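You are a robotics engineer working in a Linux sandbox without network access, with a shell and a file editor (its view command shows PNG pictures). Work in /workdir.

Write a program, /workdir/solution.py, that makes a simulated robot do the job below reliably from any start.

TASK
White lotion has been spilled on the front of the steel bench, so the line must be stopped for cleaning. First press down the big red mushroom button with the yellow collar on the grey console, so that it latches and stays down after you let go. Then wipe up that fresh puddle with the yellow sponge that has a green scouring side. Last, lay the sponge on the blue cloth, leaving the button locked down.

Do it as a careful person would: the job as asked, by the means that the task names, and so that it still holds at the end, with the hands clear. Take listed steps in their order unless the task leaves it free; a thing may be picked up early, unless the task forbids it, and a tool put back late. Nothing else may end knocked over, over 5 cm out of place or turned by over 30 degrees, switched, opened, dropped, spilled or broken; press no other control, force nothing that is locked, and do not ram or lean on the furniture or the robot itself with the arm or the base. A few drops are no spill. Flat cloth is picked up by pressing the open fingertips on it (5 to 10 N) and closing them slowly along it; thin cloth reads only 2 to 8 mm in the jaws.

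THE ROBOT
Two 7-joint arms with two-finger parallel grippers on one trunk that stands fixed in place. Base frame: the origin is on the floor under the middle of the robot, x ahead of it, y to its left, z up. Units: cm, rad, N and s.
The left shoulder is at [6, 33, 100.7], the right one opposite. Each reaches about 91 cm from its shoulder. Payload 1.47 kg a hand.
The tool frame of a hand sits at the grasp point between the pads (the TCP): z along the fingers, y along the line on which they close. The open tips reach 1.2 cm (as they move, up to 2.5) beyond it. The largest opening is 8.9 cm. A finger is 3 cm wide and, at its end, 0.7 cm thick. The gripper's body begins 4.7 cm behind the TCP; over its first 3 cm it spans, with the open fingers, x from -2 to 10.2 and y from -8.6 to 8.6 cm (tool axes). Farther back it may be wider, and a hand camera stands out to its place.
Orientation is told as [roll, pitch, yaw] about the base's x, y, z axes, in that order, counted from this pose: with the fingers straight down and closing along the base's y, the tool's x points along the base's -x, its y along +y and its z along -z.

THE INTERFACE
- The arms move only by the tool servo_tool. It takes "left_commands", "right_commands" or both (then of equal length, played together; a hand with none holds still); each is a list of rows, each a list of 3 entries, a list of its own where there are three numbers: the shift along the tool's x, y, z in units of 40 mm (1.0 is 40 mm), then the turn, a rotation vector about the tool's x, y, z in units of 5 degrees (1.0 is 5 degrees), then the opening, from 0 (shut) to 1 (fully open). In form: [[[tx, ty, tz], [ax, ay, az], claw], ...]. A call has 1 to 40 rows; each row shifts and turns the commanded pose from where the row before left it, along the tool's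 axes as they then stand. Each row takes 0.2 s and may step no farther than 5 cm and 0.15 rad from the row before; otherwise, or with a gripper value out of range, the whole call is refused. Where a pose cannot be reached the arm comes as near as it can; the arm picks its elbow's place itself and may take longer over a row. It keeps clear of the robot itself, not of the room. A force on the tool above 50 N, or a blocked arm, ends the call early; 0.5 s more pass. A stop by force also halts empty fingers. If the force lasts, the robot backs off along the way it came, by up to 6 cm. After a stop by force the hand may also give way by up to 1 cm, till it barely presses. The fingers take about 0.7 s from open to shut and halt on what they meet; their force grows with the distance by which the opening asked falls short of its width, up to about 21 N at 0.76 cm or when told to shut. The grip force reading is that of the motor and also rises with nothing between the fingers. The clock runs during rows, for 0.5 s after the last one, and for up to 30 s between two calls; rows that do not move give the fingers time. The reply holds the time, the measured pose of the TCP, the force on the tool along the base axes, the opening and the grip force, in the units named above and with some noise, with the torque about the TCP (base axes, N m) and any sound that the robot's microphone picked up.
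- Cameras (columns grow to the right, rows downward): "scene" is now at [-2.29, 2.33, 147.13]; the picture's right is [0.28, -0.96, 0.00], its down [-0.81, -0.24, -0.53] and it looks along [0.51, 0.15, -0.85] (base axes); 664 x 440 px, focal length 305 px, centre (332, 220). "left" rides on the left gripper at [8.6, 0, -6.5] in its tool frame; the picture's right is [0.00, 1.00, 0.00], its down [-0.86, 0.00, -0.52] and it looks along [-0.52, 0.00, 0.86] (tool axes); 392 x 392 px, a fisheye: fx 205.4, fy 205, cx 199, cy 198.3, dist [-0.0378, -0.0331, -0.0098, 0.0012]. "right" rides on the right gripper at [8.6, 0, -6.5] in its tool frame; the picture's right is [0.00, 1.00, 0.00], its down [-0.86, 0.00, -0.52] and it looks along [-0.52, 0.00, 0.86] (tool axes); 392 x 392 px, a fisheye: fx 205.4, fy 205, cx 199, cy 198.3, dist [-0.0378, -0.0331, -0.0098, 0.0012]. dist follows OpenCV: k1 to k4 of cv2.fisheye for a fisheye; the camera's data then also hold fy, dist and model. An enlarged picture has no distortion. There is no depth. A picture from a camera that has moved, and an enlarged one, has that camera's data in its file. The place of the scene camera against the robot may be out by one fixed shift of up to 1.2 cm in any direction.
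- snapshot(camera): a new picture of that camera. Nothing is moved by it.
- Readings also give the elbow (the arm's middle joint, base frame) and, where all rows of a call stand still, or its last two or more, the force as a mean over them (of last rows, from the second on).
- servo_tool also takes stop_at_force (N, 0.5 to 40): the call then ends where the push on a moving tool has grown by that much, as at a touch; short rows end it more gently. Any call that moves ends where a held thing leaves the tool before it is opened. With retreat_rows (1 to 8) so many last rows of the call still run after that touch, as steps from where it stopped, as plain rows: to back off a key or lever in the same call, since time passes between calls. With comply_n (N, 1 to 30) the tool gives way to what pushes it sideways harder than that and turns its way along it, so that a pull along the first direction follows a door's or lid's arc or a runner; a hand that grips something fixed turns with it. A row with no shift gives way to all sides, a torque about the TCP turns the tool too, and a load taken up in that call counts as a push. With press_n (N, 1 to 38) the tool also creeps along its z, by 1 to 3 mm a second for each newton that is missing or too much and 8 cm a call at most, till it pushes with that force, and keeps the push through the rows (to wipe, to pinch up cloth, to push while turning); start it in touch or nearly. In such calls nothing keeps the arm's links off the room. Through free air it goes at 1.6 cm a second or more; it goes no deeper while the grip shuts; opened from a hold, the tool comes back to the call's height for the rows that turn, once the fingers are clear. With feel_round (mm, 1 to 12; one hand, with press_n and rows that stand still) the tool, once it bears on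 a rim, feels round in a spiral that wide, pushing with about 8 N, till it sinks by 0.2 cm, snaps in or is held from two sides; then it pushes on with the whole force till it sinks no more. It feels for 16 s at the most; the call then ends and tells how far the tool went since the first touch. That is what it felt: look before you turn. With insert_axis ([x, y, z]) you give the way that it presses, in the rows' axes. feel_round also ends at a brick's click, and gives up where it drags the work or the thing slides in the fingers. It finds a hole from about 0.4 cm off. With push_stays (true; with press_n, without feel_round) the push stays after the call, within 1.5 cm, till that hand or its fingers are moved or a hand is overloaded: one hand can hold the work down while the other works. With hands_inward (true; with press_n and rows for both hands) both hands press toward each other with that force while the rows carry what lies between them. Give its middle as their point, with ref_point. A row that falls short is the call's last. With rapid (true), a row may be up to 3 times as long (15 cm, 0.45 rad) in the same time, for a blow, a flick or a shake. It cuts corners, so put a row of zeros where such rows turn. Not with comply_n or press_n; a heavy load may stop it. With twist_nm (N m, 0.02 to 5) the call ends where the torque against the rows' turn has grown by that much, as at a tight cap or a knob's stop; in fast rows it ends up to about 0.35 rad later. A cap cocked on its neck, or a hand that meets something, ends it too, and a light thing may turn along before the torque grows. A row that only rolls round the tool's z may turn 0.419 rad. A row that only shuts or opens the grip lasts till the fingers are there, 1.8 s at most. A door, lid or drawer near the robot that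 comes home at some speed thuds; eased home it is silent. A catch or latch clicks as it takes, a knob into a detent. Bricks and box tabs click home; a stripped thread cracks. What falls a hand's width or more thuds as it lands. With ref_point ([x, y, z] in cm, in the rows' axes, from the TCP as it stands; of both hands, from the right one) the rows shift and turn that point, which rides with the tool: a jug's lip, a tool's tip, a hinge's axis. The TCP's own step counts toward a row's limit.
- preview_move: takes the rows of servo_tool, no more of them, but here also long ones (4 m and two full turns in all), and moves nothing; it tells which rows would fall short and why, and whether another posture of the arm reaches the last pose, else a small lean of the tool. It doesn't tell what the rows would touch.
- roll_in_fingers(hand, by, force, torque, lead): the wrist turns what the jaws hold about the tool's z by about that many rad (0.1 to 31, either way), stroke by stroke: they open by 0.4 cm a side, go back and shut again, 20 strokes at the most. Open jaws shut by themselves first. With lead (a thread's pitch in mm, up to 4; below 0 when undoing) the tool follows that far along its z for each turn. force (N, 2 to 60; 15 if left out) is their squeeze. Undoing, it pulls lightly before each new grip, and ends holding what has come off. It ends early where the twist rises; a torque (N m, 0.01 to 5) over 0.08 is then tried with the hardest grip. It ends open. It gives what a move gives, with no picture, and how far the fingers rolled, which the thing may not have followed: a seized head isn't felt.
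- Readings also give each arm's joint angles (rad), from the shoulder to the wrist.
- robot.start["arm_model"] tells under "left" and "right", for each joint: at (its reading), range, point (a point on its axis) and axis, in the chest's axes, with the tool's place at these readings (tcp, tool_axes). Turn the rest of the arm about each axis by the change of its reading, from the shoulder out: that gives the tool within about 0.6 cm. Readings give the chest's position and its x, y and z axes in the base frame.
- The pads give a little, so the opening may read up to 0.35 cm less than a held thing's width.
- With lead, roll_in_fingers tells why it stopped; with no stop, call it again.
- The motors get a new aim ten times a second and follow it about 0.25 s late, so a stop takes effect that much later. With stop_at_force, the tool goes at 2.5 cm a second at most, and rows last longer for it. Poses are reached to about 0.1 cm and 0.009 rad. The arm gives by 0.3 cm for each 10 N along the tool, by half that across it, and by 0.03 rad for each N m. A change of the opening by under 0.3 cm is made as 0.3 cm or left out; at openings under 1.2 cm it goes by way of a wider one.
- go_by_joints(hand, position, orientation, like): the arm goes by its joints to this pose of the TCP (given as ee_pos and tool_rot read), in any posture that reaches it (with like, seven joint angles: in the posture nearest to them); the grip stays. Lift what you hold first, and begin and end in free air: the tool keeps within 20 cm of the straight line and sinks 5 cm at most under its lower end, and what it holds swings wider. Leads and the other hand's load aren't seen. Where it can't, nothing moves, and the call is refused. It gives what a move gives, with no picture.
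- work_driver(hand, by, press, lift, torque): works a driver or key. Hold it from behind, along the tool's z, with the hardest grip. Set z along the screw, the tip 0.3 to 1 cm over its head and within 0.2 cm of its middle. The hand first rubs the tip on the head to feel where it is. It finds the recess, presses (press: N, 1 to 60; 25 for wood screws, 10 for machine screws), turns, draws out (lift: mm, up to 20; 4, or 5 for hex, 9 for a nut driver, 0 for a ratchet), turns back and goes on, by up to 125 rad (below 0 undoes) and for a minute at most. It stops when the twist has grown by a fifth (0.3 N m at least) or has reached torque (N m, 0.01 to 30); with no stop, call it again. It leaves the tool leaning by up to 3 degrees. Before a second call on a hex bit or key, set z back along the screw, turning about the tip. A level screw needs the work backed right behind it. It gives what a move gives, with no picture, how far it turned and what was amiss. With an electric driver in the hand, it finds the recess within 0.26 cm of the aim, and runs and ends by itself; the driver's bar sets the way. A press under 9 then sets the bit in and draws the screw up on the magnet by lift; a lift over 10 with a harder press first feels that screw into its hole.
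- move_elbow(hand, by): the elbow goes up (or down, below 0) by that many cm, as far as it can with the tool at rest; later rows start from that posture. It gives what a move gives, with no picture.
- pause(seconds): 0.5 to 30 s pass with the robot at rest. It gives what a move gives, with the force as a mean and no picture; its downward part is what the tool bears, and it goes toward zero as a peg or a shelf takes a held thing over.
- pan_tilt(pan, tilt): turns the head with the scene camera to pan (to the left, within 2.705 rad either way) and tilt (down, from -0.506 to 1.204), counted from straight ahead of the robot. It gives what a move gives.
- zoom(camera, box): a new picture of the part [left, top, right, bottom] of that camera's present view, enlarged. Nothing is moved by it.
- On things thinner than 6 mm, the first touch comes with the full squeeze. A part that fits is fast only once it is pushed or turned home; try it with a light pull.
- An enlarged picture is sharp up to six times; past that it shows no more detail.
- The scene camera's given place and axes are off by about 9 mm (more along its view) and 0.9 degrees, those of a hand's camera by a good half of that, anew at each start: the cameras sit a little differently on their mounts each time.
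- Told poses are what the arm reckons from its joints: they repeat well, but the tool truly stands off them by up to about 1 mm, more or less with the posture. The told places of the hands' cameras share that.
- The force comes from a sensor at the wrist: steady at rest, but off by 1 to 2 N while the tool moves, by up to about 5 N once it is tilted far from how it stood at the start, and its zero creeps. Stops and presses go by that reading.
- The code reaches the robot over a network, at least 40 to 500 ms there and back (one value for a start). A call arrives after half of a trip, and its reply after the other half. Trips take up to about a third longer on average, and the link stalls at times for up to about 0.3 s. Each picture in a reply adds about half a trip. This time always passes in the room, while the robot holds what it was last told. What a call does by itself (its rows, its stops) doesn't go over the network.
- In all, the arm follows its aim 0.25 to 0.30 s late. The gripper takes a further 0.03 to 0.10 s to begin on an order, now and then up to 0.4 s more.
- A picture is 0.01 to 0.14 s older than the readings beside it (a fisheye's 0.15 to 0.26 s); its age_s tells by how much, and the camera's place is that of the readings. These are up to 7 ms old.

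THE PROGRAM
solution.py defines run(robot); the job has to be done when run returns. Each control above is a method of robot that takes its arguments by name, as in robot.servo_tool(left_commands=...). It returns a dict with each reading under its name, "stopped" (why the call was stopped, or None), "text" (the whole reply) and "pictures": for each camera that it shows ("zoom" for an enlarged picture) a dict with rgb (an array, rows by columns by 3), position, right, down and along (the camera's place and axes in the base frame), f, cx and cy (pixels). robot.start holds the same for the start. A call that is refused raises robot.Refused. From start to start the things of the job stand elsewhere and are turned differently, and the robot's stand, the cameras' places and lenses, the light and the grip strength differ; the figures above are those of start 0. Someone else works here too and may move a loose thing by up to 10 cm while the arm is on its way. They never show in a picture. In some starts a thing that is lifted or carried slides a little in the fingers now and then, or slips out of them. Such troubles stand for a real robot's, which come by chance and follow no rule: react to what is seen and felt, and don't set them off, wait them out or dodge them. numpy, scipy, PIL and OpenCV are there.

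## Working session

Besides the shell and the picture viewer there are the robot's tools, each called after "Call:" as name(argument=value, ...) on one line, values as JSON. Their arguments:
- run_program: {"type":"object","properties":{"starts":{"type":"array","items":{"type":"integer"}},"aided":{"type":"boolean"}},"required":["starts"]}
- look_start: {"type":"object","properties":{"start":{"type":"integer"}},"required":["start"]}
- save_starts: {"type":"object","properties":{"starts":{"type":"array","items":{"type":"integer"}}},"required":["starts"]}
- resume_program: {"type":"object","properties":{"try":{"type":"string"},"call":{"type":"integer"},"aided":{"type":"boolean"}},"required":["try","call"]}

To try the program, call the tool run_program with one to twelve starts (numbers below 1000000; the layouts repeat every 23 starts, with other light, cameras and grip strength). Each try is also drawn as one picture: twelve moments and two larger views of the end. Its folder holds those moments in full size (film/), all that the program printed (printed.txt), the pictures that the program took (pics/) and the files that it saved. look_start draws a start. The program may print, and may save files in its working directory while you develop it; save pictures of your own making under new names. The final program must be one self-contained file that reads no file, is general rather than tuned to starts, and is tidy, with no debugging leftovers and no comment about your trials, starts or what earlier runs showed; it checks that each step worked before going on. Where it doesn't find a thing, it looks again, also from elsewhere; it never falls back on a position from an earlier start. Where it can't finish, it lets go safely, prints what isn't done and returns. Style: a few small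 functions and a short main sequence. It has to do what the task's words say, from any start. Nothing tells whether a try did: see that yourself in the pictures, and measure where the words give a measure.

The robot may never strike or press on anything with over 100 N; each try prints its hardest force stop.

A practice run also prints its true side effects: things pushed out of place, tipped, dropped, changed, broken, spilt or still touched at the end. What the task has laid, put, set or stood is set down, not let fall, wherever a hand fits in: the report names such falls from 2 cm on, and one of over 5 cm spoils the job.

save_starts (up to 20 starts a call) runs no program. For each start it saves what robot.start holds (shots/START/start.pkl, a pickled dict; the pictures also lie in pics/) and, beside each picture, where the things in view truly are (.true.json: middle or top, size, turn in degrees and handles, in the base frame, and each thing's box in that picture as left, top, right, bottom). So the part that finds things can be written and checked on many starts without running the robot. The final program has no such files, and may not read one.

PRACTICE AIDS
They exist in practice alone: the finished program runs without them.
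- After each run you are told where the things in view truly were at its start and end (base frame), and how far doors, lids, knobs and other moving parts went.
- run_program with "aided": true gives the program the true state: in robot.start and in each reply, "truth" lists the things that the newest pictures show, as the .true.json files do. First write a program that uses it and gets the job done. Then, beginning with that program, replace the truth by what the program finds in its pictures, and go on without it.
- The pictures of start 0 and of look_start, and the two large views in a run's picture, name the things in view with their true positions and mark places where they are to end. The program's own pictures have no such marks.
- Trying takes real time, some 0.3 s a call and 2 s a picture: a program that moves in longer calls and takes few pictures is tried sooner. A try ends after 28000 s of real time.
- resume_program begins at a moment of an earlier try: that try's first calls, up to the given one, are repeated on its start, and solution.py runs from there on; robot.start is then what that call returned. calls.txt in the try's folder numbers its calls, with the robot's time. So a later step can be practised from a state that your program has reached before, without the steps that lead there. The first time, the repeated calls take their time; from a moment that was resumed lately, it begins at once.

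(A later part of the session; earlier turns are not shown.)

Call:
run_program(starts=[90,5,7,22,71,2])

```text
start 90: the program ran to its end; ended at 166 s after 68 calls; force stops 0; side effects: none; picture: runs/011_start90/film.png
truly, at the start (base frame, cm): emergency stop button middle [71.5, -32.5, 93.6], slid to 0.0 (shut 0.0, open 0.8); sponge middle [33.6, 24.9, 86.4]; wiping cloth middle [41.3, -18.2, 84.9], its own corners [[30.6, -8.5, 85.1], [31.4, -28.2, 84.9], [51.3, -27.5, 84.9], [50.5, -7.8, 85.0]], 100% lying open; gripper lift switch middle [60.5, -25.5, 92.0], turned to 0.0 degrees (shut 0.0, open 90.0); outfeed stop button middle [60.5, -18.0, 91.6], slid to -0.0 (shut 0.0, open 0.3); outfeed start button middle [60.5, -12.0, 91.6], slid to -0.0 (shut 0.0, open 0.3); gripper jaw switch middle [60.5, -33.5, 92.0], turned to 0.0 degrees (shut 0.0, open 90.0); pusher button middle [60.5, -41.0, 91.6], slid to -0.0 (shut 0.0, open 0.3); check scale middle [66.5, 13.5, 85.7], turned -90.0 degrees; jar puck middle [63.0, 31.5, 89.2], turned -87.0 degrees; counter reset button middle [69.0, -17.5, 91.6], slid to -0.0 (shut 0.0, open 0.3); packing drawer middle [45.2, 22.0, 73.8], slid to 0.0 (shut 0.0, open 34.0); capper button middle [69.0, -11.5, 91.6], slid to -0.0 (shut 0.0, open 0.3); outfeed speed dial middle [71.5, -24.5, 92.0], turned to 60.0 degrees (shut 0.0, open 120.0)
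truly, at the end (base frame, cm): emergency stop button middle [71.5, -32.5, 92.8], slid to 0.8 (shut 0.0, open 0.8); sponge middle [42.0, -18.9, 86.5]; wiping cloth middle [41.3, -18.2, 84.9], its own corners [[30.6, -8.6, 85.1], [31.4, -28.3, 84.9], [51.3, -27.6, 84.9], [50.5, -7.8, 85.0]], 100% lying open; check scale tare button middle [57.9, 8.0, 86.7], slid to -0.0 (shut 0.0, open 0.2); pusher button middle [60.5, -41.0, 91.6], slid to -0.0 (shut 0.0, open 0.3); gripper jaw switch middle [60.5, -33.5, 92.0], turned to 0.0 degrees (shut 0.0, open 90.0); jar puck middle [63.0, 31.5, 89.2], turned -87.0 degrees; packing drawer middle [45.2, 22.0, 73.8], slid to 0.0 (shut 0.0, open 34.0); check scale middle [66.5, 13.5, 85.7], turned -90.0 degrees; outfeed start button middle [60.5, -12.0, 91.6], slid to -0.0 (shut 0.0, open 0.3); main switch middle [71.5, -40.5, 92.0], turned to 90.0 degrees (shut 0.0, open 90.0); gripper lift switch middle [60.5, -25.5, 92.0], turned to 0.0 degrees (shut 0.0, open 90.0); jar cap middle [59.5, 46.5, 88.6], turned -50.0 degrees
truly, parts that move: emergency stop button slides from 0 (shut) to 8 (open) mm: 0 at the start, 0 to 8 on the way, 8 at the end; gripper lift switch turns from 0 (shut) to 90 (open) degrees: 0 at the start, 0 to 0 on the way, 0 at the end; outfeed stop button slides from 0 (shut) to 3 (open) mm: -0 at the start, -0 to -0 on the way, -0 at the end; outfeed start button slides from 0 (shut) to 3 (open) mm: -0 at the start, -0 to -0 on the way, -0 at the end; gripper jaw switch turns from 0 (shut) to 90 (open) degrees: 0 at the start, 0 to 0 on the way, 0 at the end; pusher button slides from 0 (shut) to 3 (open) mm: -0 at the start, -0 to -0 on the way, -0 at the end; counter reset button slides from 0 (shut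) to 3 (open) mm: -0 at the start, -0 to -0 on the way, -0 at the end; packing drawer slides from 0 (shut) to 340 (open) mm: 0 at the start, 0 to 0 on the way, 0 at the end
Done: the button is latched, the puddle is wiped up and the sponge lies on the cloth.

start 5: the program ran to its end; ended at 166 s after 68 calls; force stops 0; side effects: none; picture: runs/011_start5/film.png
truly, at the start (base frame, cm): emergency stop button middle [66.5, -27.5, 93.6], slid to 0.0 (shut 0.0, open 0.8); sponge middle [26.2, 36.1, 86.4]; wiping cloth middle [36.3, -13.2, 84.9], its own corners [[25.6, -3.5, 85.1], [26.4, -23.2, 84.9], [46.3, -22.5, 84.9], [45.5, -2.8, 85.0]], 100% lying open; pusher button middle [55.5, -36.0, 91.6], slid to -0.0 (shut 0.0, open 0.3); outfeed start button middle [55.5, -7.0, 91.6], slid to -0.0 (shut 0.0, open 0.3); jar puck middle [61.2, 27.5, 89.2], turned -87.0 degrees; outfeed stop button middle [55.5, -13.0, 91.6], slid to -0.0 (shut 0.0, open 0.3); check scale middle [64.4, 9.5, 85.7], turned -90.0 degrees; gripper jaw switch middle [55.5, -28.5, 92.0], turned to 0.0 degrees (shut 0.0, open 90.0); capper button middle [64.0, -6.5, 91.6], slid to -0.0 (shut 0.0, open 0.3); main switch middle [66.5, -35.5, 92.0], turned to 90.0 degrees (shut 0.0, open 90.0); packing drawer middle [40.2, 27.0, 73.8], slid to 0.0 (shut 0.0, open 34.0); press lever middle [80.5, 7.2, 115.0], turned to -0.0 degrees (shut 0.0, open 90.0); jar cap middle [57.7, 42.5, 88.6], turned -50.0 degrees
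truly, at the end (base frame, cm): emergency stop button middle [66.5, -27.5, 92.8], slid to 0.8 (shut 0.0, open 0.8); sponge middle [36.4, -12.1, 86.5]; wiping cloth middle [36.3, -13.2, 84.9], its own corners [[25.6, -3.5, 85.1], [26.4, -23.2, 84.9], [46.3, -22.5, 84.9], [45.5, -2.8, 85.0]], 100% lying open; check scale tare button middle [55.8, 4.0, 86.7], slid to -0.0 (shut 0.0, open 0.2); pusher button middle [55.5, -36.0, 91.6], slid to -0.0 (shut 0.0, open 0.3); outfeed start button middle [55.5, -7.0, 91.6], slid to -0.0 (shut 0.0, open 0.3); jar puck middle [61.2, 27.5, 89.2], turned -87.0 degrees; check scale middle [64.4, 9.5, 85.7], turned -90.0 degrees; gripper jaw switch middle [55.5, -28.5, 92.0], turned to 0.0 degrees (shut 0.0, open 90.0); packing drawer middle [40.2, 27.0, 73.8], slid to 0.0 (shut 0.0, open 34.0); outfeed stop button middle [55.5, -13.0, 91.6], slid to -0.0 (shut 0.0, open 0.3); jar cap middle [57.7, 42.5, 88.6], turned -50.0 degrees; main switch middle [66.5, -35.5, 92.0], turned to 90.0 degrees (shut 0.0, open 90.0); filled cream jar middle [57.7, 42.5, 86.8], turned -50.0 degrees
truly, parts that move: emergency stop button slides from 0 (shut) to 8 (open) mm: 0 at the start, 0 to 8 on the way, 8 at the end; pusher button slides from 0 (shut) to 3 (open) mm: -0 at the start, -0 to -0 on the way, -0 at the end; outfeed start button slides from 0 (shut) to 3 (open) mm: -0 at the start, -0 to -0 on the way, -0 at the end; outfeed stop button slides from 0 (shut) to 3 (open) mm: -0 at the start, -0 to -0 on the way, -0 at the end; gripper jaw switch turns from 0 (shut) to 90 (open) degrees: 0 at the start, 0 to 0 on the way, 0 at the end; capper button slides from 0 (shut) to 3 (open) mm: -0 at the start, -0 to -0 on the way, -0 at the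 end; main switch turns from 0 (shut) to 90 (open) degrees: 90 at the start, 90 to 90 on the way, 90 at the end; packing drawer slides from 0 (shut) to 340 (open) mm: 0 at the start, 0 to 0 on the way, 0 at the end
Done: the button is latched, the puddle is wiped up and the sponge lies on the cloth.

start 7: the program ran to its end; ended at 154 s after 59 calls; force stops 0; side effects: none; picture: runs/011_start7/film.png
truly, at the start (base frame, cm): emergency stop button middle [66.5, -27.5, 93.6], slid to 0.0 (shut 0.0, open 0.8); sponge middle [42.4, 37.8, 86.4]; wiping cloth middle [36.3, -13.2, 84.9], its own corners [[25.6, -3.5, 85.1], [26.4, -23.2, 84.9], [46.3, -22.5, 84.9], [45.5, -2.8, 85.0]], 100% lying open; check scale tare button middle [52.9, 20.1, 86.7], slid to -0.0 (shut 0.0, open 0.2); outfeed start button middle [55.5, -7.0, 91.6], slid to -0.0 (shut 0.0, open 0.3); pusher button middle [55.5, -36.0, 91.6], slid to -0.0 (shut 0.0, open 0.3); outfeed stop button middle [55.5, -13.0, 91.6], slid to -0.0 (shut 0.0, open 0.3); check scale middle [61.5, 25.6, 85.7], turned -90.0 degrees; capper button middle [64.0, -6.5, 91.6], slid to -0.0 (shut 0.0, open 0.3); press lever middle [80.5, 7.2, 115.0], turned to -0.0 degrees (shut 0.0, open 90.0)
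truly, at the end (base frame, cm): emergency stop button middle [66.5, -27.5, 92.8], slid to 0.8 (shut 0.0, open 0.8); sponge middle [36.0, -12.6, 86.5]; wiping cloth middle [36.3, -13.2, 84.9], its own corners [[25.6, -3.5, 85.0], [26.4, -23.2, 84.9], [46.3, -22.5, 84.9], [45.5, -2.8, 85.0]], 100% lying open; check scale tare button middle [52.9, 20.1, 86.7], slid to -0.0 (shut 0.0, open 0.2); pusher button middle [55.5, -36.0, 91.6], slid to -0.0 (shut 0.0, open 0.3); outfeed start button middle [55.5, -7.0, 91.6], slid to -0.0 (shut 0.0, open 0.3); check scale middle [61.5, 25.6, 85.7], turned -90.0 degrees; gripper jaw switch middle [55.5, -28.5, 92.0], turned to 0.0 degrees (shut 0.0, open 90.0); packing drawer middle [40.2, 27.0, 73.8], slid to 0.0 (shut 0.0, open 34.0); outfeed stop button middle [55.5, -13.0, 91.6], slid to -0.0 (shut 0.0, open 0.3); capper button middle [64.0, -6.5, 91.6], slid to -0.0 (shut 0.0, open 0.3); main switch middle [66.5, -35.5, 92.0], turned to 90.0 degrees (shut 0.0, open 90.0); jar puck middle [58.0, 43.6, 89.2], turned -87.0 degrees; counter reset button middle [64.0, -12.5, 91.6], slid to -0.0 (shut 0.0, open 0.3)
truly, parts that move: emergency stop button slides from 0 (shut) to 8 (open) mm: 0 at the start, 0 to 8 on the way, 8 at the end; check scale tare button slides from 0 (shut) to 2 (open) mm: -0 at the start, -0 to -0 on the way, -0 at the end; outfeed start button slides from 0 (shut) to 3 (open) mm: -0 at the start, -0 to -0 on the way, -0 at the end; pusher button slides from 0 (shut) to 3 (open) mm: -0 at the start, -0 to -0 on the way, -0 at the end; outfeed stop button slides from 0 (shut) to 3 (open) mm: -0 at the start, -0 to -0 on the way, -0 at the end; capper button slides from 0 (shut) to 3 (open) mm: -0 at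 the start, -0 to -0 on the way, -0 at the end; press lever turns from 0 (shut) to 90 (open) degrees: -0 at the start, -0 to -0 on the way, -0 at the end; gripper jaw switch turns from 0 (shut) to 90 (open) degrees: 0 at the start, 0 to 0 on the way, 0 at the end
Done: the button is latched, the puddle is wiped up and the sponge lies on the cloth.

start 22: the program ran to its end; ended at 178 s after 69 calls; force stops 0; side effects: none; picture: runs/011_start22/film.png
truly, at the start (base frame, cm): emergency stop button middle [66.5, -27.5, 93.6], slid to 0.0 (shut 0.0, open 0.8); sponge middle [27.7, 40.1, 86.4]; wiping cloth middle [36.3, -13.2, 84.9], its own corners [[25.6, -3.5, 85.1], [26.4, -23.2, 84.9], [46.3, -22.5, 84.9], [45.5, -2.8, 85.0]], 100% lying open; pusher button middle [55.5, -36.0, 91.6], slid to -0.0 (shut 0.0, open 0.3); jar puck middle [53.9, 27.5, 89.2], turned -87.0 degrees; main switch middle [66.5, -35.5, 92.0], turned to 90.0 degrees (shut 0.0, open 90.0); check scale tare button middle [48.8, 4.0, 86.7], slid to -0.0 (shut 0.0, open 0.2); gripper jaw switch middle [55.5, -28.5, 92.0], turned to 0.0 degrees (shut 0.0, open 90.0); jar cap middle [50.4, 42.5, 88.6], turned -50.0 degrees; check scale middle [57.4, 9.5, 85.7], turned -90.0 degrees; filled cream jar middle [50.4, 42.5, 86.8], turned -50.0 degrees; outfeed start button middle [55.5, -7.0, 91.6], slid to -0.0 (shut 0.0, open 0.3)
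truly, at the end (base frame, cm): emergency stop button middle [66.5, -27.5, 92.8], slid to 0.8 (shut 0.0, open 0.8); sponge middle [36.7, -14.6, 86.5]; wiping cloth middle [36.3, -13.3, 84.9], its own corners [[25.6, -3.6, 85.0], [26.4, -23.3, 84.9], [46.3, -22.6, 84.9], [45.5, -2.9, 85.0]], 100% lying open; check scale tare button middle [48.8, 4.0, 86.7], slid to -0.0 (shut 0.0, open 0.2); jar puck middle [53.9, 27.5, 89.2], turned -87.0 degrees; check scale middle [57.4, 9.5, 85.7], turned -90.0 degrees; pusher button middle [55.5, -36.0, 91.6], slid to -0.0 (shut 0.0, open 0.3); outfeed start button middle [55.5, -7.0, 91.6], slid to -0.0 (shut 0.0, open 0.3); jar cap middle [50.4, 42.5, 88.6], turned -50.0 degrees; gripper jaw switch middle [55.5, -28.5, 92.0], turned to 0.0 degrees (shut 0.0, open 90.0); filled cream jar middle [50.4, 42.5, 86.8], turned -50.0 degrees; packing drawer middle [40.2, 27.0, 73.8], slid to 0.0 (shut 0.0, open 34.0); outfeed stop button middle [55.5, -13.0, 91.6], slid to -0.0 (shut 0.0, open 0.3); capper button middle [64.0, -6.5, 91.6], slid to -0.0 (shut 0.0, open 0.3); main switch middle [66.5, -35.5, 92.0], turned to 90.0 degrees (shut 0.0, open 90.0); inner plug middle [67.3, 29.3, 85.5], turned -90.0 degrees
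truly, parts that move: emergency stop button slides from 0 (shut) to 8 (open) mm: 0 at the start, 0 to 8 on the way, 8 at the end; pusher button slides from 0 (shut) to 3 (open) mm: -0 at the start, -0 to -0 on the way, -0 at the end; main switch turns from 0 (shut) to 90 (open) degrees: 90 at the start, 90 to 90 on the way, 90 at the end; check scale tare button slides from 0 (shut) to 2 (open) mm: -0 at the start, -0 to -0 on the way, -0 at the end; gripper jaw switch turns from 0 (shut) to 90 (open) degrees: 0 at the start, 0 to 0 on the way, 0 at the end; outfeed start button slides from 0 (shut) to 3 (open) mm: -0 at the start, -0 to -0 on the way, -0 at the end; gripper lift switch turns from 0 (shut) to 90 (open) degrees: 0 at the start, 0 to 0 on the way, 0 at the end; outfeed speed dial turns from 0 (shut) to 120 (open) degrees: 60 at the start, 60 to 60 on the way, 60 at the end
Done: the button is latched, the puddle is wiped up and the sponge lies on the cloth.

start 71: the program ran to its end; ended at 184 s after 70 calls; force stops 0; side effects: none; picture: runs/011_start71/film.png
truly, at the start (base frame, cm): emergency stop button middle [66.5, -32.5, 93.6], slid to 0.0 (shut 0.0, open 0.8); sponge middle [30.0, 33.0, 86.4]; wiping cloth middle [36.3, -18.2, 84.9], its own corners [[25.6, -8.5, 85.1], [26.4, -28.2, 84.9], [46.3, -27.5, 84.9], [45.5, -7.8, 85.0]], 100% lying open; check scale tare button middle [52.9, 11.8, 86.7], slid to -0.0 (shut 0.0, open 0.2); check scale middle [61.5, 17.3, 85.7], turned -90.0 degrees; outfeed start button middle [55.5, -12.0, 91.6], slid to -0.0 (shut 0.0, open 0.3); pusher button middle [55.5, -41.0, 91.6], slid to -0.0 (shut 0.0, open 0.3); jar puck middle [58.0, 35.3, 89.2], turned -87.0 degrees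; outfeed stop button middle [55.5, -18.0, 91.6], slid to -0.0 (shut 0.0, open 0.3); packing drawer middle [40.2, 22.0, 73.8], slid to 0.0 (shut 0.0, open 34.0); capper button middle [64.0, -11.5, 91.6], slid to -0.0 (shut 0.0, open 0.3); gripper jaw switch middle [55.5, -33.5, 92.0], turned to 0.0 degrees (shut 0.0, open 90.0); press lever middle [80.5, 2.2, 115.0], turned to -0.0 degrees (shut 0.0, open 90.0)
truly, at the end (base frame, cm): emergency stop button middle [66.5, -32.5, 92.8], slid to 0.8 (shut 0.0, open 0.8); sponge middle [36.6, -19.0, 86.5]; wiping cloth middle [36.3, -18.2, 84.9], its own corners [[25.6, -8.5, 85.0], [26.4, -28.2, 84.9], [46.3, -27.5, 84.9], [45.5, -7.8, 85.0]], 100% lying open; check scale tare button middle [52.9, 11.8, 86.7], slid to -0.0 (shut 0.0, open 0.2); pusher button middle [55.5, -41.0, 91.6], slid to -0.0 (shut 0.0, open 0.3); gripper jaw switch middle [55.5, -33.5, 92.0], turned to 0.0 degrees (shut 0.0, open 90.0); check scale middle [61.5, 17.3, 85.7], turned -90.0 degrees; jar puck middle [58.0, 35.3, 89.2], turned -87.0 degrees; packing drawer middle [40.2, 22.0, 73.8], slid to 0.0 (shut 0.0, open 34.0); main switch middle [66.5, -40.5, 92.0], turned to 90.0 degrees (shut 0.0, open 90.0); outfeed start button middle [55.5, -12.0, 91.6], slid to -0.0 (shut 0.0, open 0.3); gripper lift switch middle [55.5, -25.5, 92.0], turned to 0.0 degrees (shut 0.0, open 90.0); outfeed stop button middle [55.5, -18.0, 91.6], slid to -0.0 (shut 0.0, open 0.3); capper button middle [64.0, -11.5, 91.6], slid to -0.0 (shut 0.0, open 0.3)
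truly, parts that move: emergency stop button slides from 0 (shut) to 8 (open) mm: 0 at the start, 0 to 8 on the way, 8 at the end; check scale tare button slides from 0 (shut) to 2 (open) mm: -0 at the start, -0 to -0 on the way, -0 at the end; outfeed start button slides from 0 (shut) to 3 (open) mm: -0 at the start, -0 to -0 on the way, -0 at the end; pusher button slides from 0 (shut) to 3 (open) mm: -0 at the start, -0 to -0 on the way, -0 at the end; outfeed stop button slides from 0 (shut) to 3 (open) mm: -0 at the start, -0 to -0 on the way, -0 at the end; packing drawer slides from 0 (shut) to 340 (open) mm: 0 at the start, 0 to 0 on the way, 0 at the end; capper button slides from 0 (shut) to 3 (open) mm: -0 at the start, -0 to -0 on the way, -0 at the end; gripper jaw switch turns from 0 (shut) to 90 (open) degrees: 0 at the start, 0 to 0 on the way, 0 at the end
Done: the button is latched, the puddle is wiped up and the sponge lies on the cloth.

start 2: the program ran to its end; ended at 151 s after 68 calls; force stops 0; side effects: none; picture: runs/011_start2/film.png
truly, at the start (base frame, cm): emergency stop button middle [66.5, -32.5, 93.6], slid to 0.0 (shut 0.0, open 0.8); sponge middle [30.0, 33.0, 86.4]; wiping cloth middle [36.3, -18.2, 84.9], its own corners [[25.6, -8.5, 85.1], [26.4, -28.2, 84.9], [46.3, -27.5, 84.9], [45.5, -7.8, 85.0]], 100% lying open; check scale middle [61.5, 17.3, 85.7], turned -90.0 degrees; jar puck middle [58.0, 35.3, 89.2], turned -87.0 degrees; outfeed start button middle [55.5, -12.0, 91.6], slid to -0.0 (shut 0.0, open 0.3); packing drawer middle [40.2, 22.0, 73.8], slid to 0.0 (shut 0.0, open 34.0); pusher button middle [55.5, -41.0, 91.6], slid to -0.0 (shut 0.0, open 0.3); outfeed stop button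 middle [55.5, -18.0, 91.6], slid to -0.0 (shut 0.0, open 0.3); gripper jaw switch middle [55.5, -33.5, 92.0], turned to 0.0 degrees (shut 0.0, open 90.0); capper button middle [64.0, -11.5, 91.6], slid to -0.0 (shut 0.0, open 0.3)
truly, at the end (base frame, cm): emergency stop button middle [66.5, -32.5, 92.8], slid to 0.8 (shut 0.0, open 0.8); sponge middle [37.1, -18.3, 86.5]; wiping cloth middle [36.3, -18.2, 84.9], its own corners [[25.6, -8.6, 85.1], [26.4, -28.3, 84.9], [46.3, -27.6, 84.9], [45.5, -7.8, 85.0]], 100% lying open; check scale tare button middle [52.9, 11.8, 86.7], slid to -0.0 (shut 0.0, open 0.2); pusher button middle [55.5, -41.0, 91.6], slid to -0.0 (shut 0.0, open 0.3); gripper jaw switch middle [55.5, -33.5, 92.0], turned to 0.0 degrees (shut 0.0, open 90.0); check scale middle [61.5, 17.3, 85.7], turned -90.0 degrees; jar puck middle [58.0, 35.3, 89.2], turned -87.0 degrees; packing drawer middle [40.2, 22.0, 73.8], slid to 0.0 (shut 0.0, open 34.0); main switch middle [66.5, -40.5, 92.0], turned to 90.0 degrees (shut 0.0, open 90.0); outfeed start button middle [55.5, -12.0, 91.6], slid to -0.0 (shut 0.0, open 0.3); gripper lift switch middle [55.5, -25.5, 92.0], turned to 0.0 degrees (shut 0.0, open 90.0); outfeed stop button middle [55.5, -18.0, 91.6], slid to -0.0 (shut 0.0, open 0.3); capper button middle [64.0, -11.5, 91.6], slid to -0.0 (shut 0.0, open 0.3)
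truly, parts that move: emergency stop button slides from 0 (shut) to 8 (open) mm: 0 at the start, 0 to 8 on the way, 8 at the end; outfeed start button slides from 0 (shut) to 3 (open) mm: -0 at the start, -0 to -0 on the way, -0 at the end; packing drawer slides from 0 (shut) to 340 (open) mm: 0 at the start, 0 to 0 on the way, 0 at the end; pusher button slides from 0 (shut) to 3 (open) mm: -0 at the start, -0 to -0 on the way, -0 at the end; outfeed stop button slides from 0 (shut) to 3 (open) mm: -0 at the start, -0 to -0 on the way, -0 at the end; gripper jaw switch turns from 0 (shut) to 90 (open) degrees: 0 at the start, 0 to 0 on the way, 0 at the end; capper button slides from 0 (shut) to 3 (open) mm: -0 at the start, -0 to -0 on the way, -0 at the end; main switch turns from 0 (shut) to 90 (open) degrees: 90 at the start, 90 to 90 on the way, 90 at the end
Done: the button is latched, the puddle is wiped up and the sponge lies on the cloth.
```

```bash
cd /workdir && cat dev/main.py
```

```text
"""Latch the emergency stop, wipe up the lotion with the sponge, lay the sponge on the cloth.

Lengths are in cm, angles in rad, forces in N. The fingers always point straight down.
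"""
import cv2
import numpy as np
from scipy import ndimage
from scipy.spatial.transform import Rotation

# Rough heights that aim the first looks; the true ones are then measured.
BENCH_HEIGHT, BUTTON_HEIGHT = 85.0, 94.0
SPONGE_LENGTH, SPONGE_WIDTH, SPONGE_HEIGHT = 9.0, 6.0, 3.2
# Hue, its spread (degrees) and the least saturation, after white balance.
COLOURS = {"red": (0, 16, 0.42), "yellow": (46, 14, 0.33), "green": (128, 32, 0.2), "blue": (209, 14, 0.27)}

HEAD_POSES = [(0.1, 0.95), (-0.35, 0.9), (0.55, 1.0), (0.1, 0.7)]
REST = {"left": (36.0, 16.0, 112.0), "right": (36.0, -56.0, 112.0)}
CLEAR_HEIGHT = BUTTON_HEIGHT + 6  # from here up, a hand passes over what stands on the bench
OPEN_TIPS, SHUT_TIPS = 1.2, 2.5  # how far the fingertips reach beyond the TCP
SPONGE_CLAW = 0.52  # a light squeeze, which leaves the sponge able to soak
GRASP_HEIGHT, CARRY_HEIGHT = 3.1, 6.3  # of the TCP over the bench
WIPE_YAW = np.pi  # the sponge's length along x, the wrist in the middle of its range
WIPE_FORCE = 4.0
WIPE_STEP = 0.18  # per row: slow enough to soak the lotion up instead of pushing it along
UP = np.array([0.0, 0.0, 1.0])


class Failed(Exception):
    """A step can't be finished."""


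class Slipped(Failed):
    """The sponge is no longer held well."""


# ---------------------------------------------------------------- geometry

def nearest(angle, to, period=2 * np.pi):
    """The angle, shifted by whole periods to lie nearest to another."""
    return to + (angle - to + period / 2) % period - period / 2


def tool_axes(yaw, roll=0.0, pitch=0.0):
    return Rotation.from_euler("xyz", [roll, pitch, yaw]).as_matrix() @ np.diag([-1.0, 1.0, -1.0])


def on_level(pic, pixels, z):
    """The points at height z that the pixels (column, row) show."""
    flat = (np.atleast_2d(pixels) - [pic["cx"], pic["cy"]]) / [pic["f"], pic.get("fy", pic["f"])]
    if pic.get("model") == "fisheye":
        flat = cv2.fisheye.undistortPoints(flat[:, None], np.eye(3), np.array(pic["dist"]))[:, 0]
    ways = flat[:, :1] * pic["right"] + flat[:, 1:] * pic["down"] + pic["along"]
    return pic["position"] + ways * (z - pic["position"][2]) / np.minimum(ways[:, 2:], -1e-3)


def pixels_of(pic, points):
    seen = (np.atleast_2d(points) - pic["position"]) @ np.array([pic["right"], pic["down"], pic["along"]]).T
    flat = seen[:, :2] / np.maximum(seen[:, 2:], 1e-3)
    if pic.get("model") == "fisheye":
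        flat = cv2.fisheye.distortPoints(flat[:, None], np.eye(3), np.array(pic["dist"]))[:, 0]
    return flat * [pic["f"], pic.get("fy", pic["f"])] + [pic["cx"], pic["cy"]]


def crossing(sights):
    """The point nearest to all lines of sight, each given as (eye, point seen)."""
    ways = [(point - eye) / np.linalg.norm(point - eye) for eye, point in sights]
    across = [np.eye(3) - np.outer(way, way) for way in ways]
    return np.linalg.solve(sum(across), sum(a @ eye for a, (eye, _) in zip(across, sights)))


def top_view(pic, low, high, z, cell):
    """The level z between the corners low and high as seen from above, and each cell's x, y."""
    grid = np.stack(np.meshgrid(*(np.arange(a, b, cell) for a, b in zip(low, high)), indexing="ij"), -1)
    points = np.c_[grid.reshape(-1, 2), np.full(grid[..., 0].size, z)]
    where = np.float32(pixels_of(pic, points).reshape(grid.shape))
    return cv2.remap(np.float32(pic["rgb"]), where, None, cv2.INTER_LINEAR, borderMode=cv2.BORDER_REPLICATE), grid


# ---------------------------------------------------------------- finding things

class Outline:
    """The rectangle round a patch of a picture that is taken to lie at height z."""

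    def __init__(self, pic, patch, z):
        contour = max(cv2.findContours(np.uint8(patch), cv2.RETR_EXTERNAL, cv2.CHAIN_APPROX_NONE)[0], key=len)
        self.points = np.float32(on_level(pic, contour[:, 0], z)[:, :2])
        middle, sides, degrees = cv2.minAreaRect(self.points)
        self.middle = np.array([*middle, z])
        self.length, self.width = max(sides), min(sides)
        self.yaw = np.radians(degrees if sides[0] > sides[1] else degrees + 90)
        self.in_reach = 15 < middle[0] < 85 and abs(middle[1]) < 65


def white_balance(rgb):
    """Channel gains that make the mostly grey room grey."""
    pixels = rgb.reshape(-1, 3).astype(float)
    pixels = pixels[(pixels.min(1) > 50) & (pixels.max(1) < 250)]
    return 1 / np.median(pixels / pixels.mean(1, keepdims=True), axis=0)


def colour_mask(pic, colour):
    hue, spread, least = COLOURS[colour]
    h, s, v = cv2.split(cv2.cvtColor(np.float32(pic["rgb"] * pic["gains"] / 255), cv2.COLOR_RGB2HSV))
    return (np.abs(nearest(h, hue, 360) - hue) < spread) & (s > least) & (v > 0.12)


def patches(mask, least):
    """The connected parts of a mask that have at least so many pixels."""
    labels, _ = ndimage.label(mask)
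    return [labels == k for k in np.flatnonzero(np.bincount(labels.ravel()) >= least) if k]


def best(scored):
    """Of (score, thing) pairs, the thing with the highest score, or None."""
    return max(scored, key=lambda pair: pair[0], default=(0, None))[1]


def find_button(pic, z):
    """The big red cap that borders on the most yellow."""
    yellow, found = colour_mask(pic, "yellow"), []
    for patch in patches(colour_mask(pic, "red"), 20):
        cap = Outline(pic, patch, z)
        collar = np.count_nonzero(ndimage.binary_dilation(patch, iterations=4) & yellow)
        if cap.in_reach and cap.width > 2.5 and cap.length < 9 and collar > 5:
            found.append((collar, cap))
    return best(found)


def find_sponge(pic, bench):
    """The green patch that best fits the sponge's scouring side."""
    found = []
    for patch in patches(ndimage.binary_opening(colour_mask(pic, "green")), 60):
        top = Outline(pic, patch, bench + SPONGE_HEIGHT)
        misfit = abs(top.length - SPONGE_LENGTH) + abs(top.width - SPONGE_WIDTH)
        if top.in_reach and misfit < 4:
            found.append((-misfit, top))
    return best(found)


def find_cloth(pic, bench):
    """The largest broad blue patch on the bench."""
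    parts = [Outline(pic, patch, bench) for patch in patches(ndimage.binary_opening(colour_mask(pic, "blue")), 600)]
    return best([(c.length * c.width, c) for c in parts if c.in_reach and c.width > 12 and c.length < 35])


def find_puddle(pic, bench):
    """Points of the white, even, sharp-edged patch that has plain steel all round it."""
    cell = 0.25
    view, grid = top_view(pic, (15, -50), (70, 60), bench, cell)
    light = ndimage.gaussian_filter(view.min(2), 0.7)
    lift = light - ndimage.grey_opening(light, size=int(14 / cell))
    slope = ndimage.gaussian_gradient_magnitude(light, 0.7)
    found = []
    for level in (8, 14, 22, 32, 45):
        for patch in patches(lift > level, 8 / cell**2):
            inside = ndimage.distance_transform_edt(patch) * cell
            outside = ndimage.distance_transform_edt(~patch) * cell
            plain = (inside > 1) | (outside > 1) & (outside < 2)
            sharpness = np.percentile(slope[patch & (inside <= cell)], 10) / (np.percentile(slope[plain], 85) + 0.5)
            if inside.max() > 1.3 and sharpness > 4:
                found.append((sharpness, grid[patch]))
    return best(found)


def find_marks(pic, low, high, bench):
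    """Points between two corners where the steel shows sharp edges, as lotion makes them."""
    cell = 0.05
    view, grid = top_view(pic, low - 1, high + 1, bench, cell)
    fine, broad = (cv2.GaussianBlur(view, (0, 0), blur / cell) for blur in (0.08, 0.3))
    detail = np.abs(fine - broad)[..., :2].mean(2)
    within = ((grid > low) & (grid < high)).all(2)
    return grid[within & (detail > max(2.5, 8 * np.median(detail)))]


# ---------------------------------------------------------------- the robot

class Eyes:
    """The cameras, with their colour casts and the scene camera's error of place taken out."""

    def __init__(self, robot):
        self.robot = robot
        self.gains = {name: white_balance(pic["rgb"]) for name, pic in robot.start["pictures"].items()}
        self.shift = np.zeros(3)
        self.head = None

    def prepared(self, pic, camera):
        shift = self.shift if camera == "scene" else 0
        return dict(pic, gains=self.gains[camera], position=pic["position"] + shift)

    def look(self, camera):
        return self.prepared(self.robot.snapshot(camera=camera)["pictures"][camera], camera)

    def turn_head(self, pose):
        if pose != self.head:
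            self.robot.pan_tilt(pan=pose[0], tilt=pose[1])
            self.head = pose

    def close_up(self, low, high, z):
        """An enlarged scene picture of the level z between two corners."""
        self.turn_head(HEAD_POSES[0])
        pic = self.look("scene")
        corners = pixels_of(pic, [[x, y, z] for x in (low[0], high[0]) for y in (low[1], high[1])])
        box = np.clip([corners.min(0) - 5, corners.max(0) + 5], 0, pic["rgb"].shape[1::-1])
        reply = self.robot.zoom(camera="scene", box=box.ravel().astype(int).tolist())
        return self.prepared(reply["pictures"]["zoom"], "scene")

    def search(self, finder, z, name):
        """Looks for a thing with the head turned several ways, and from both hands."""
        views = [("scene", pose) for pose in HEAD_POSES] + [("left", HEAD_POSES[0]), ("right", HEAD_POSES[0])]
        for camera, pose in views:
            self.turn_head(pose)
            thing = finder(self.look(camera), z)
            if thing is not None:
                return thing
        raise Failed(f"the {name} is nowhere to be seen")

    def align(self, bench):
        """Shifts the scene camera so that it agrees with the more exact left hand camera."""
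        self.turn_head(HEAD_POSES[0])
        far, near = self.look("scene"), self.look("left")
        pairs = [(finder(near, bench), finder(far, bench)) for finder in (find_sponge, find_cloth)]
        gaps = [a.middle - b.middle for a, b in pairs if a and b and np.linalg.norm(a.middle - b.middle) < 6]
        if gaps:
            self.shift = self.shift + np.mean(gaps, axis=0)


class Arm:
    """One arm. Its yaw counts whole turns, so that no move runs the wrist into its stop."""

    def __init__(self, robot, side):
        self.robot, self.side = robot, side
        self.shoulder = robot.start["arm_model"][side]["point"][0]
        self.claw, self.clicked = 1.0, False
        self.read(robot.start)

    def read(self, reply):
        side = self.side
        self.position = np.array(reply[f"{side}_ee_pos"])
        roll, pitch, yaw = reply[f"{side}_tool_rot"]
        wrist = reply[f"{side}_joint angles"][-1] * (1 if side == "left" else -1)
        self.yaw = nearest(yaw, self.easy_yaw(self.position) + wrist)
        self.axes = tool_axes(yaw, roll, pitch)
        self.push = reply[f"{side}_ft_force"][2]
        self.opening, self.squeeze = reply[f"{side}_opening"], reply[f"{side}_grip_force"]
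        self.clicked |= "click" in reply["text"]

    def easy_yaw(self, point):
        """The yaw at which the wrist stands in the middle of its range."""
        return np.pi + np.arctan2(point[1] - self.shoulder[1], point[0] - self.shoulder[0])

    def play(self, rows, **options):
        """Runs the rows and tells why they were stopped, if they were."""
        for first in range(0, len(rows), 40):
            reply = self.robot.servo_tool(**{f"{self.side}_commands": rows[first:first + 40]}, **options)
            self.read(reply)
            if reply["stopped"]:
                return reply["stopped"]
        return None

    def glide(self, goal, yaw=None, step=3.0, **options):
        """Goes straight toward the goal, and tells why it was stopped, if it was."""
        way, turn = goal - self.position, 0.0 if yaw is None else yaw - self.yaw
        count = int(max(np.linalg.norm(way) / step, abs(turn) / 0.12)) + 1
        axes, rows = self.axes, []
        for k in range(1, count + 1):
            after = tool_axes(self.yaw + turn * k / count)
            twist = Rotation.from_matrix(axes.T @ after).as_rotvec(degrees=True)
            rows.append([(axes.T @ way / count / 4).tolist(), (twist / 5).tolist(), self.claw])
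            axes = after
        return self.play(rows, **options)

    def move(self, goal, yaw=None, step=3.0):
        """Goes through free air, and checks that it arrived."""
        stopped = self.glide(goal, yaw, step)
        if stopped or np.linalg.norm(self.position - goal) > 2.5:
            raise Failed(f"the {self.side} hand didn't get to {np.round(goal)}: {stopped or 'out of reach'}")

    def at_height(self, z):
        return np.array([*self.position[:2], z])

    def feel_down(self, lowest, force, step=0.25):
        """Sinks until it bears on something; gives the height there, or None if it met nothing."""
        stopped = self.glide(self.at_height(lowest), step=step, stop_at_force=force)
        return self.position[2] if stopped else None

    def wait(self, rows=3, **options):
        return self.play([[[0, 0, 0], [0, 0, 0], self.claw]] * rows, **options)

    def grip(self, claw):
        self.claw = claw
        self.wait(6)

    def rest(self, yaw):
        if self.position[2] < CLEAR_HEIGHT - 1:
            self.move(self.at_height(CLEAR_HEIGHT))
        self.move(np.array(REST[self.side]), yaw)


class Job:
    def __init__(self, robot):
        self.eyes, self.left, self.right = Eyes(robot), Arm(robot, "left"), Arm(robot, "right")
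        self.bench = BENCH_HEIGHT

    # ------------------------------------------------------------ the button

    def locate_button(self):
        """The cap's middle, from two opposite sides, so that the hand camera's own error cancels."""
        hand = self.right
        rough = self.eyes.search(find_button, BUTTON_HEIGHT, "red button").middle
        for aside in ([-8, 0, 11], [-12, 0, 16]):
            sights = []
            for yaw in sorted((np.pi / 2, 3 * np.pi / 2), key=lambda yaw: abs(yaw - hand.yaw)):
                hand.move(rough + aside, yaw)
                pic = self.eyes.look("right")
                cap = find_button(pic, rough[2])
                if cap:
                    sights.append((pic["position"], cap.middle))
            if len(sights) == 2:
                return crossing(sights)
        raise Failed("the red button can't be made out from close by")

    def push_button(self, cap, force):
        """Pushes the cap home with the shut fingers, and tells whether it stays down."""
        hand = self.right
        hand.move(cap + (SHUT_TIPS + 3.5) * UP)
        top = hand.feel_down(cap[2], 3.0, step=0.2)
        bottom = top and hand.feel_down(top - 3.0, force, step=0.15)
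        hand.move(hand.at_height(cap[2] + SHUT_TIPS + 3.5))
        if not bottom or not (hand.clicked or top - bottom > 0.5):
            return False
        # A cap that had sprung back would be met on the way to just above its lowest place.
        met = hand.feel_down(bottom + 0.35, 3.0, step=0.2)
        hand.move(hand.at_height(cap[2] + SHUT_TIPS + 3.5))
        return met is None

    def press_stop(self):
        hand = self.right
        hand.claw = 0.0
        for force in (12, 20, 30):
            hand.rest(nearest(np.pi / 2, np.clip(hand.yaw, 1, 5), np.pi))
            if self.push_button(self.locate_button(), force):
                hand.rest(hand.yaw)
                return
        raise Failed("the button doesn't stay down")

    # ------------------------------------------------------------ holding the sponge

    def grasp_yaw(self, sponge):
        """Along the sponge's length, with the hand camera away from the things at the back of the bench."""
        yaw = nearest(sponge.yaw, self.left.yaw, np.pi)
        if abs(yaw - self.left.yaw) < 0.2 and np.cos(yaw) > -0.2:
            return yaw
        return nearest(nearest(sponge.yaw, 0.0, np.pi), self.left.easy_yaw(sponge.middle))

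    def lined_up(self, sponge, across, along):
        """Whether the sponge lies under the hand, lengthwise between the jaws."""
        off = np.abs(self.left.axes.T @ (sponge.middle - self.left.position))
        twist = abs(nearest(sponge.yaw, self.left.yaw, np.pi) - self.left.yaw)
        return off[0] < along and off[1] < across and twist < 0.15

    def hover_over_sponge(self):
        """Follows the sponge with the hand camera until the open jaws stand just above it."""
        hand = self.left
        for _ in range(8):
            sponge = find_sponge(self.eyes.look("left"), self.bench)
            if sponge is None:
                hand.rest(WIPE_YAW)
                sponge = self.eyes.search(find_sponge, self.bench, "sponge")
            elif self.lined_up(sponge, 0.4, 0.6) and hand.position[2] < sponge.middle[2] + 6:
                return
            near = self.lined_up(sponge, 2.5, 2.5)
            if not near and hand.position[2] < sponge.middle[2] + 8:
                hand.move(hand.at_height(sponge.middle[2] + 10))
            hand.move(sponge.middle + (5 if near else 12) * UP, self.grasp_yaw(sponge))
        raise Failed("the hand can't be lined up with the sponge")

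    def holding(self):
        return self.left.claw < 1 and self.left.squeeze > 2.0

    def pick_sponge(self):
        """Straddles the sponge, feels for the bench's height with the fingertips, and grips."""
        hand = self.left
        for _ in range(4):
            hand.grip(1.0)
            hand.move(hand.at_height(max(hand.position[2], self.bench + 12)))
            self.hover_over_sponge()
            touched = hand.feel_down(self.bench - 2, 3.0)
            if touched is None or touched - OPEN_TIPS > self.bench + 1.5:
                continue
            self.bench = touched - OPEN_TIPS
            hand.move(hand.at_height(self.bench + GRASP_HEIGHT))
            sponge = find_sponge(self.eyes.look("left"), self.bench)
            if sponge and self.lined_up(sponge, 1.0, 1.5):
                hand.grip(SPONGE_CLAW)
                if self.holding():
                    return
        raise Failed("the sponge can't be gripped")

    def check_hold(self, stopped):
        if not self.holding():
            raise Slipped("the sponge slipped out of the fingers")
        if stopped:
            raise Failed(stopped)

    def carry(self, place):
        """Lifts the sponge just clear of the bench and takes it over a place."""
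        hand, height = self.left, self.bench + CARRY_HEIGHT
        if hand.position[2] < height - 0.5:
            self.check_hold(hand.glide(hand.at_height(height), step=1.0))
        self.check_hold(hand.glide(np.array([*place[:2], height]), WIPE_YAW, step=2.0))

    def set_down(self):
        """Lowers the sponge until it rests on what is below."""
        touched = self.left.feel_down(self.bench + GRASP_HEIGHT - 0.7, 3.0)
        self.check_hold(None)
        return touched

    def with_sponge(self, action, *args):
        """Does something with the sponge in hand, taking it up again whenever it slips."""
        for _ in range(6):
            try:
                if not self.holding():
                    self.pick_sponge()
                return action(*args)
            except Slipped:
                self.left.grip(1.0)
        raise Failed("the sponge keeps slipping")

    # ------------------------------------------------------------ wiping

    def stroke(self, lotion, cloth):
        """One slow stroke over as much of the lotion as the sponge spans, away from the cloth."""
        x = lotion[:, 0]
        starts = np.arange(x.min(), x.max() + 0.1, 0.25)
        start = max(starts, key=lambda a: np.count_nonzero((x >= a) & (x < a + SPONGE_LENGTH - 1)))
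        lane = lotion[(x >= start) & (x < start + SPONGE_LENGTH - 1)]
        low, high = lane.min(0), lane.max(0)
        first = max(low[1] - SPONGE_WIDTH / 2 - 0.7, cloth.points[:, 1].max() + SPONGE_WIDTH / 2 + 0.7)
        begin, end = (np.array([(low[0] + high[0]) / 2, y]) for y in (first, high[1] + 2.5))
        self.carry(begin)
        self.set_down()
        hand = self.left
        self.check_hold(hand.wait(press_n=WIPE_FORCE))
        self.check_hold(hand.glide(np.array([*end, hand.position[2]]), step=WIPE_STEP, press_n=WIPE_FORCE))
        return end[1] + SPONGE_WIDTH / 2

    def inspect(self, low, high):
        """Takes the sponge out of the way and gives the marks between two corners."""
        self.carry([(low[0] + high[0]) / 2, high[1] + 9])
        return find_marks(self.eyes.close_up(low, high, self.bench), low, high, self.bench)

    def wipe_puddle(self):
        self.left.rest(WIPE_YAW)
        self.eyes.align(self.bench)
        lotion = self.eyes.search(find_puddle, self.bench, "puddle")
        low, high = lotion.min(0) - 3.5, lotion.max(0) + 3.5
        for _ in range(6):
            cloth = self.eyes.search(find_cloth, self.bench, "blue cloth")
            swept_to = self.with_sponge(self.stroke, lotion, cloth)
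            high[1] = max(high[1], swept_to + 2.5)
            lotion = self.with_sponge(self.inspect, low, high)
            if len(lotion) < 4:
                return
        raise Failed("some lotion is left on the bench")

    # ------------------------------------------------------------ putting the sponge away

    def put_on_cloth(self):
        hand = self.left
        cloth = self.eyes.search(find_cloth, self.bench, "blue cloth")
        self.carry(cloth.middle)
        again = find_cloth(self.eyes.look("scene"), self.bench)
        if again and again.width > cloth.width - 2 and np.linalg.norm(again.middle - cloth.middle) > 2:
            self.carry(again.middle)
        self.set_down()
        hand.grip(1.0)
        hand.move(hand.at_height(self.bench + 22))

    def sponge_is_on_cloth(self):
        pic = self.eyes.look("left")
        sponge, cloth = find_sponge(pic, self.bench), find_cloth(pic, self.bench)
        return sponge and cloth and np.linalg.norm((sponge.middle - cloth.middle)[:2]) < 4

    def lay_sponge(self):
        for _ in range(3):
            self.with_sponge(self.put_on_cloth)
            if self.sponge_is_on_cloth():
                self.left.rest(WIPE_YAW)
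                return
        raise Failed("the sponge doesn't lie on the cloth")

    def let_go(self):
        if self.holding():
            self.left.feel_down(self.bench + GRASP_HEIGHT - 0.7, 3.0)
        self.left.grip(1.0)
        for hand in (self.left, self.right):
            hand.glide(hand.at_height(max(hand.position[2], CLEAR_HEIGHT)))


def run(robot):
    job = Job(robot)
    steps = [("press the emergency stop", job.press_stop),
             ("wipe up the puddle", job.wipe_puddle),
             ("lay the sponge on the cloth", job.lay_sponge)]
    for done, (_, step) in enumerate(steps):
        try:
            step()
        except (Failed, robot.Refused) as reason:
            job.let_go()
            print(f"Not done: {', '.join(name for name, _ in steps[done:])} ({reason}).")
            return
    print("Done: the button is latched, the puddle is wiped up and the sponge lies on the cloth.")
```

```bash
cd /workdir && cat dev/debug.py && ls runs && cat dev/mont.py dev/data.py
```

```text
# ======== development wrapper
import sys as _sys, traceback as _tb
_run = run
class _Log:
    def __init__(s, robot): s._r = robot; s.start = robot.start; s.Refused = robot.Refused
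    def __getattr__(s, name):
        f = getattr(s._r, name)
        def g(**k):
            r = f(**k)
            who = '/'.join(fr.name for fr in _tb.extract_stack()[-7:-1] if fr.name not in ('run','play','glide','with_sponge','g','<module>','w'))[-46:]
            if name == 'servo_tool':
                side = 'left' if 'left_commands' in k else 'right'
                extra = [l for l in r['text'].split('\n') if not l.startswith(('t:', 'left_', 'right_', 'chest', 'head', 'left joints', 'right joints')) and 'changed by as much' not in l]
                j = r[side+'_joint angles']
                print(f"{r['t']:6.1f} {who:46s} {side[0]}{len(k[side+'_commands']):3d} p{r[side+'_ee_pos']} yaw{r[side+'_tool_rot'][2]:.2f} F{r[side+'_ft_force']} o{r[side+'_opening']} g{r[side+'_grip_force']} j4={j[3]:.2f} j7={j[6]:.2f} e{np.round(r[side+'_elbow']).astype(int).tolist()}", 'TOUCH' if 'changed by as much' in r['text'] else '', *extra)
            else:
                print(f"       {who:46s} {name} {k}")
            return r
        return g
def _wrap(name):
    f = globals()[name]
    def w(*a):
        r = f(*a)
        if isinstance(r, Outline): d = f"{np.round(r.middle,2)} {r.length:.1f}x{r.width:.1f} yaw {np.degrees(r.yaw):.0f}"
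        elif r is None or r.ndim == 1: d = r
        else: d = (len(r), np.round(r.min(0),1), np.round(r.max(0),1)) if len(r) else 0
        if name == 'find_marks': d = (d, 'box', np.round(a[1],1).tolist(), np.round(a[2],1).tolist(), round(a[3],2))
        print('          >', name, d)
        return r
    globals()[name] = w
for _n in ('find_button','find_sponge','find_cloth','find_puddle','find_marks','crossing'): _wrap(_n)
def run(robot):
    import io, contextlib
    buf = io.StringIO()
    try:
        with contextlib.redirect_stdout(buf):
            _run(_Log(robot))
    finally:
        open('log.txt','w').write(buf.getvalue())
        print(buf.getvalue().strip().split('\n')[-1])
003_start0
004_start0
005_start0
009_start3
010_start17
010_start90
011_start2
011_start22
011_start5
011_start7
011_start71
011_start90
import sys
from PIL import Image, ImageDraw
out, cols, *fs = sys.argv[1:]
cols=int(cols)
ims=[Image.open(f).convert('RGB') for f in fs]
w=max(i.width for i in ims); h=max(i.height for i in ims)
W=Image.new('RGB',(w*cols,h*((len(ims)+cols-1)//cols)))
for k,(i,f) in enumerate(zip(ims,fs)):
    ImageDraw.Draw(i).text((3,3),f.replace('runs/','').replace('/pics',''),fill='red'); W.paste(i,(w*(k%cols),h*(k//cols)))
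W.save(out)
import pickle,json,glob,numpy as np
def load(s):
    d=pickle.load(open(f'/workdir/shots/{s}/start.pkl','rb'))
    T={}
    for c in ['scene','left','right']:
        for t in json.load(open(f'/workdir/shots/{s}/pics/000_{c}.true.json'))['things']: T[t['name']]=t
    return d,T
STARTS=sorted(int(p.split('/')[-1]) for p in glob.glob('/workdir/shots/*'))
```

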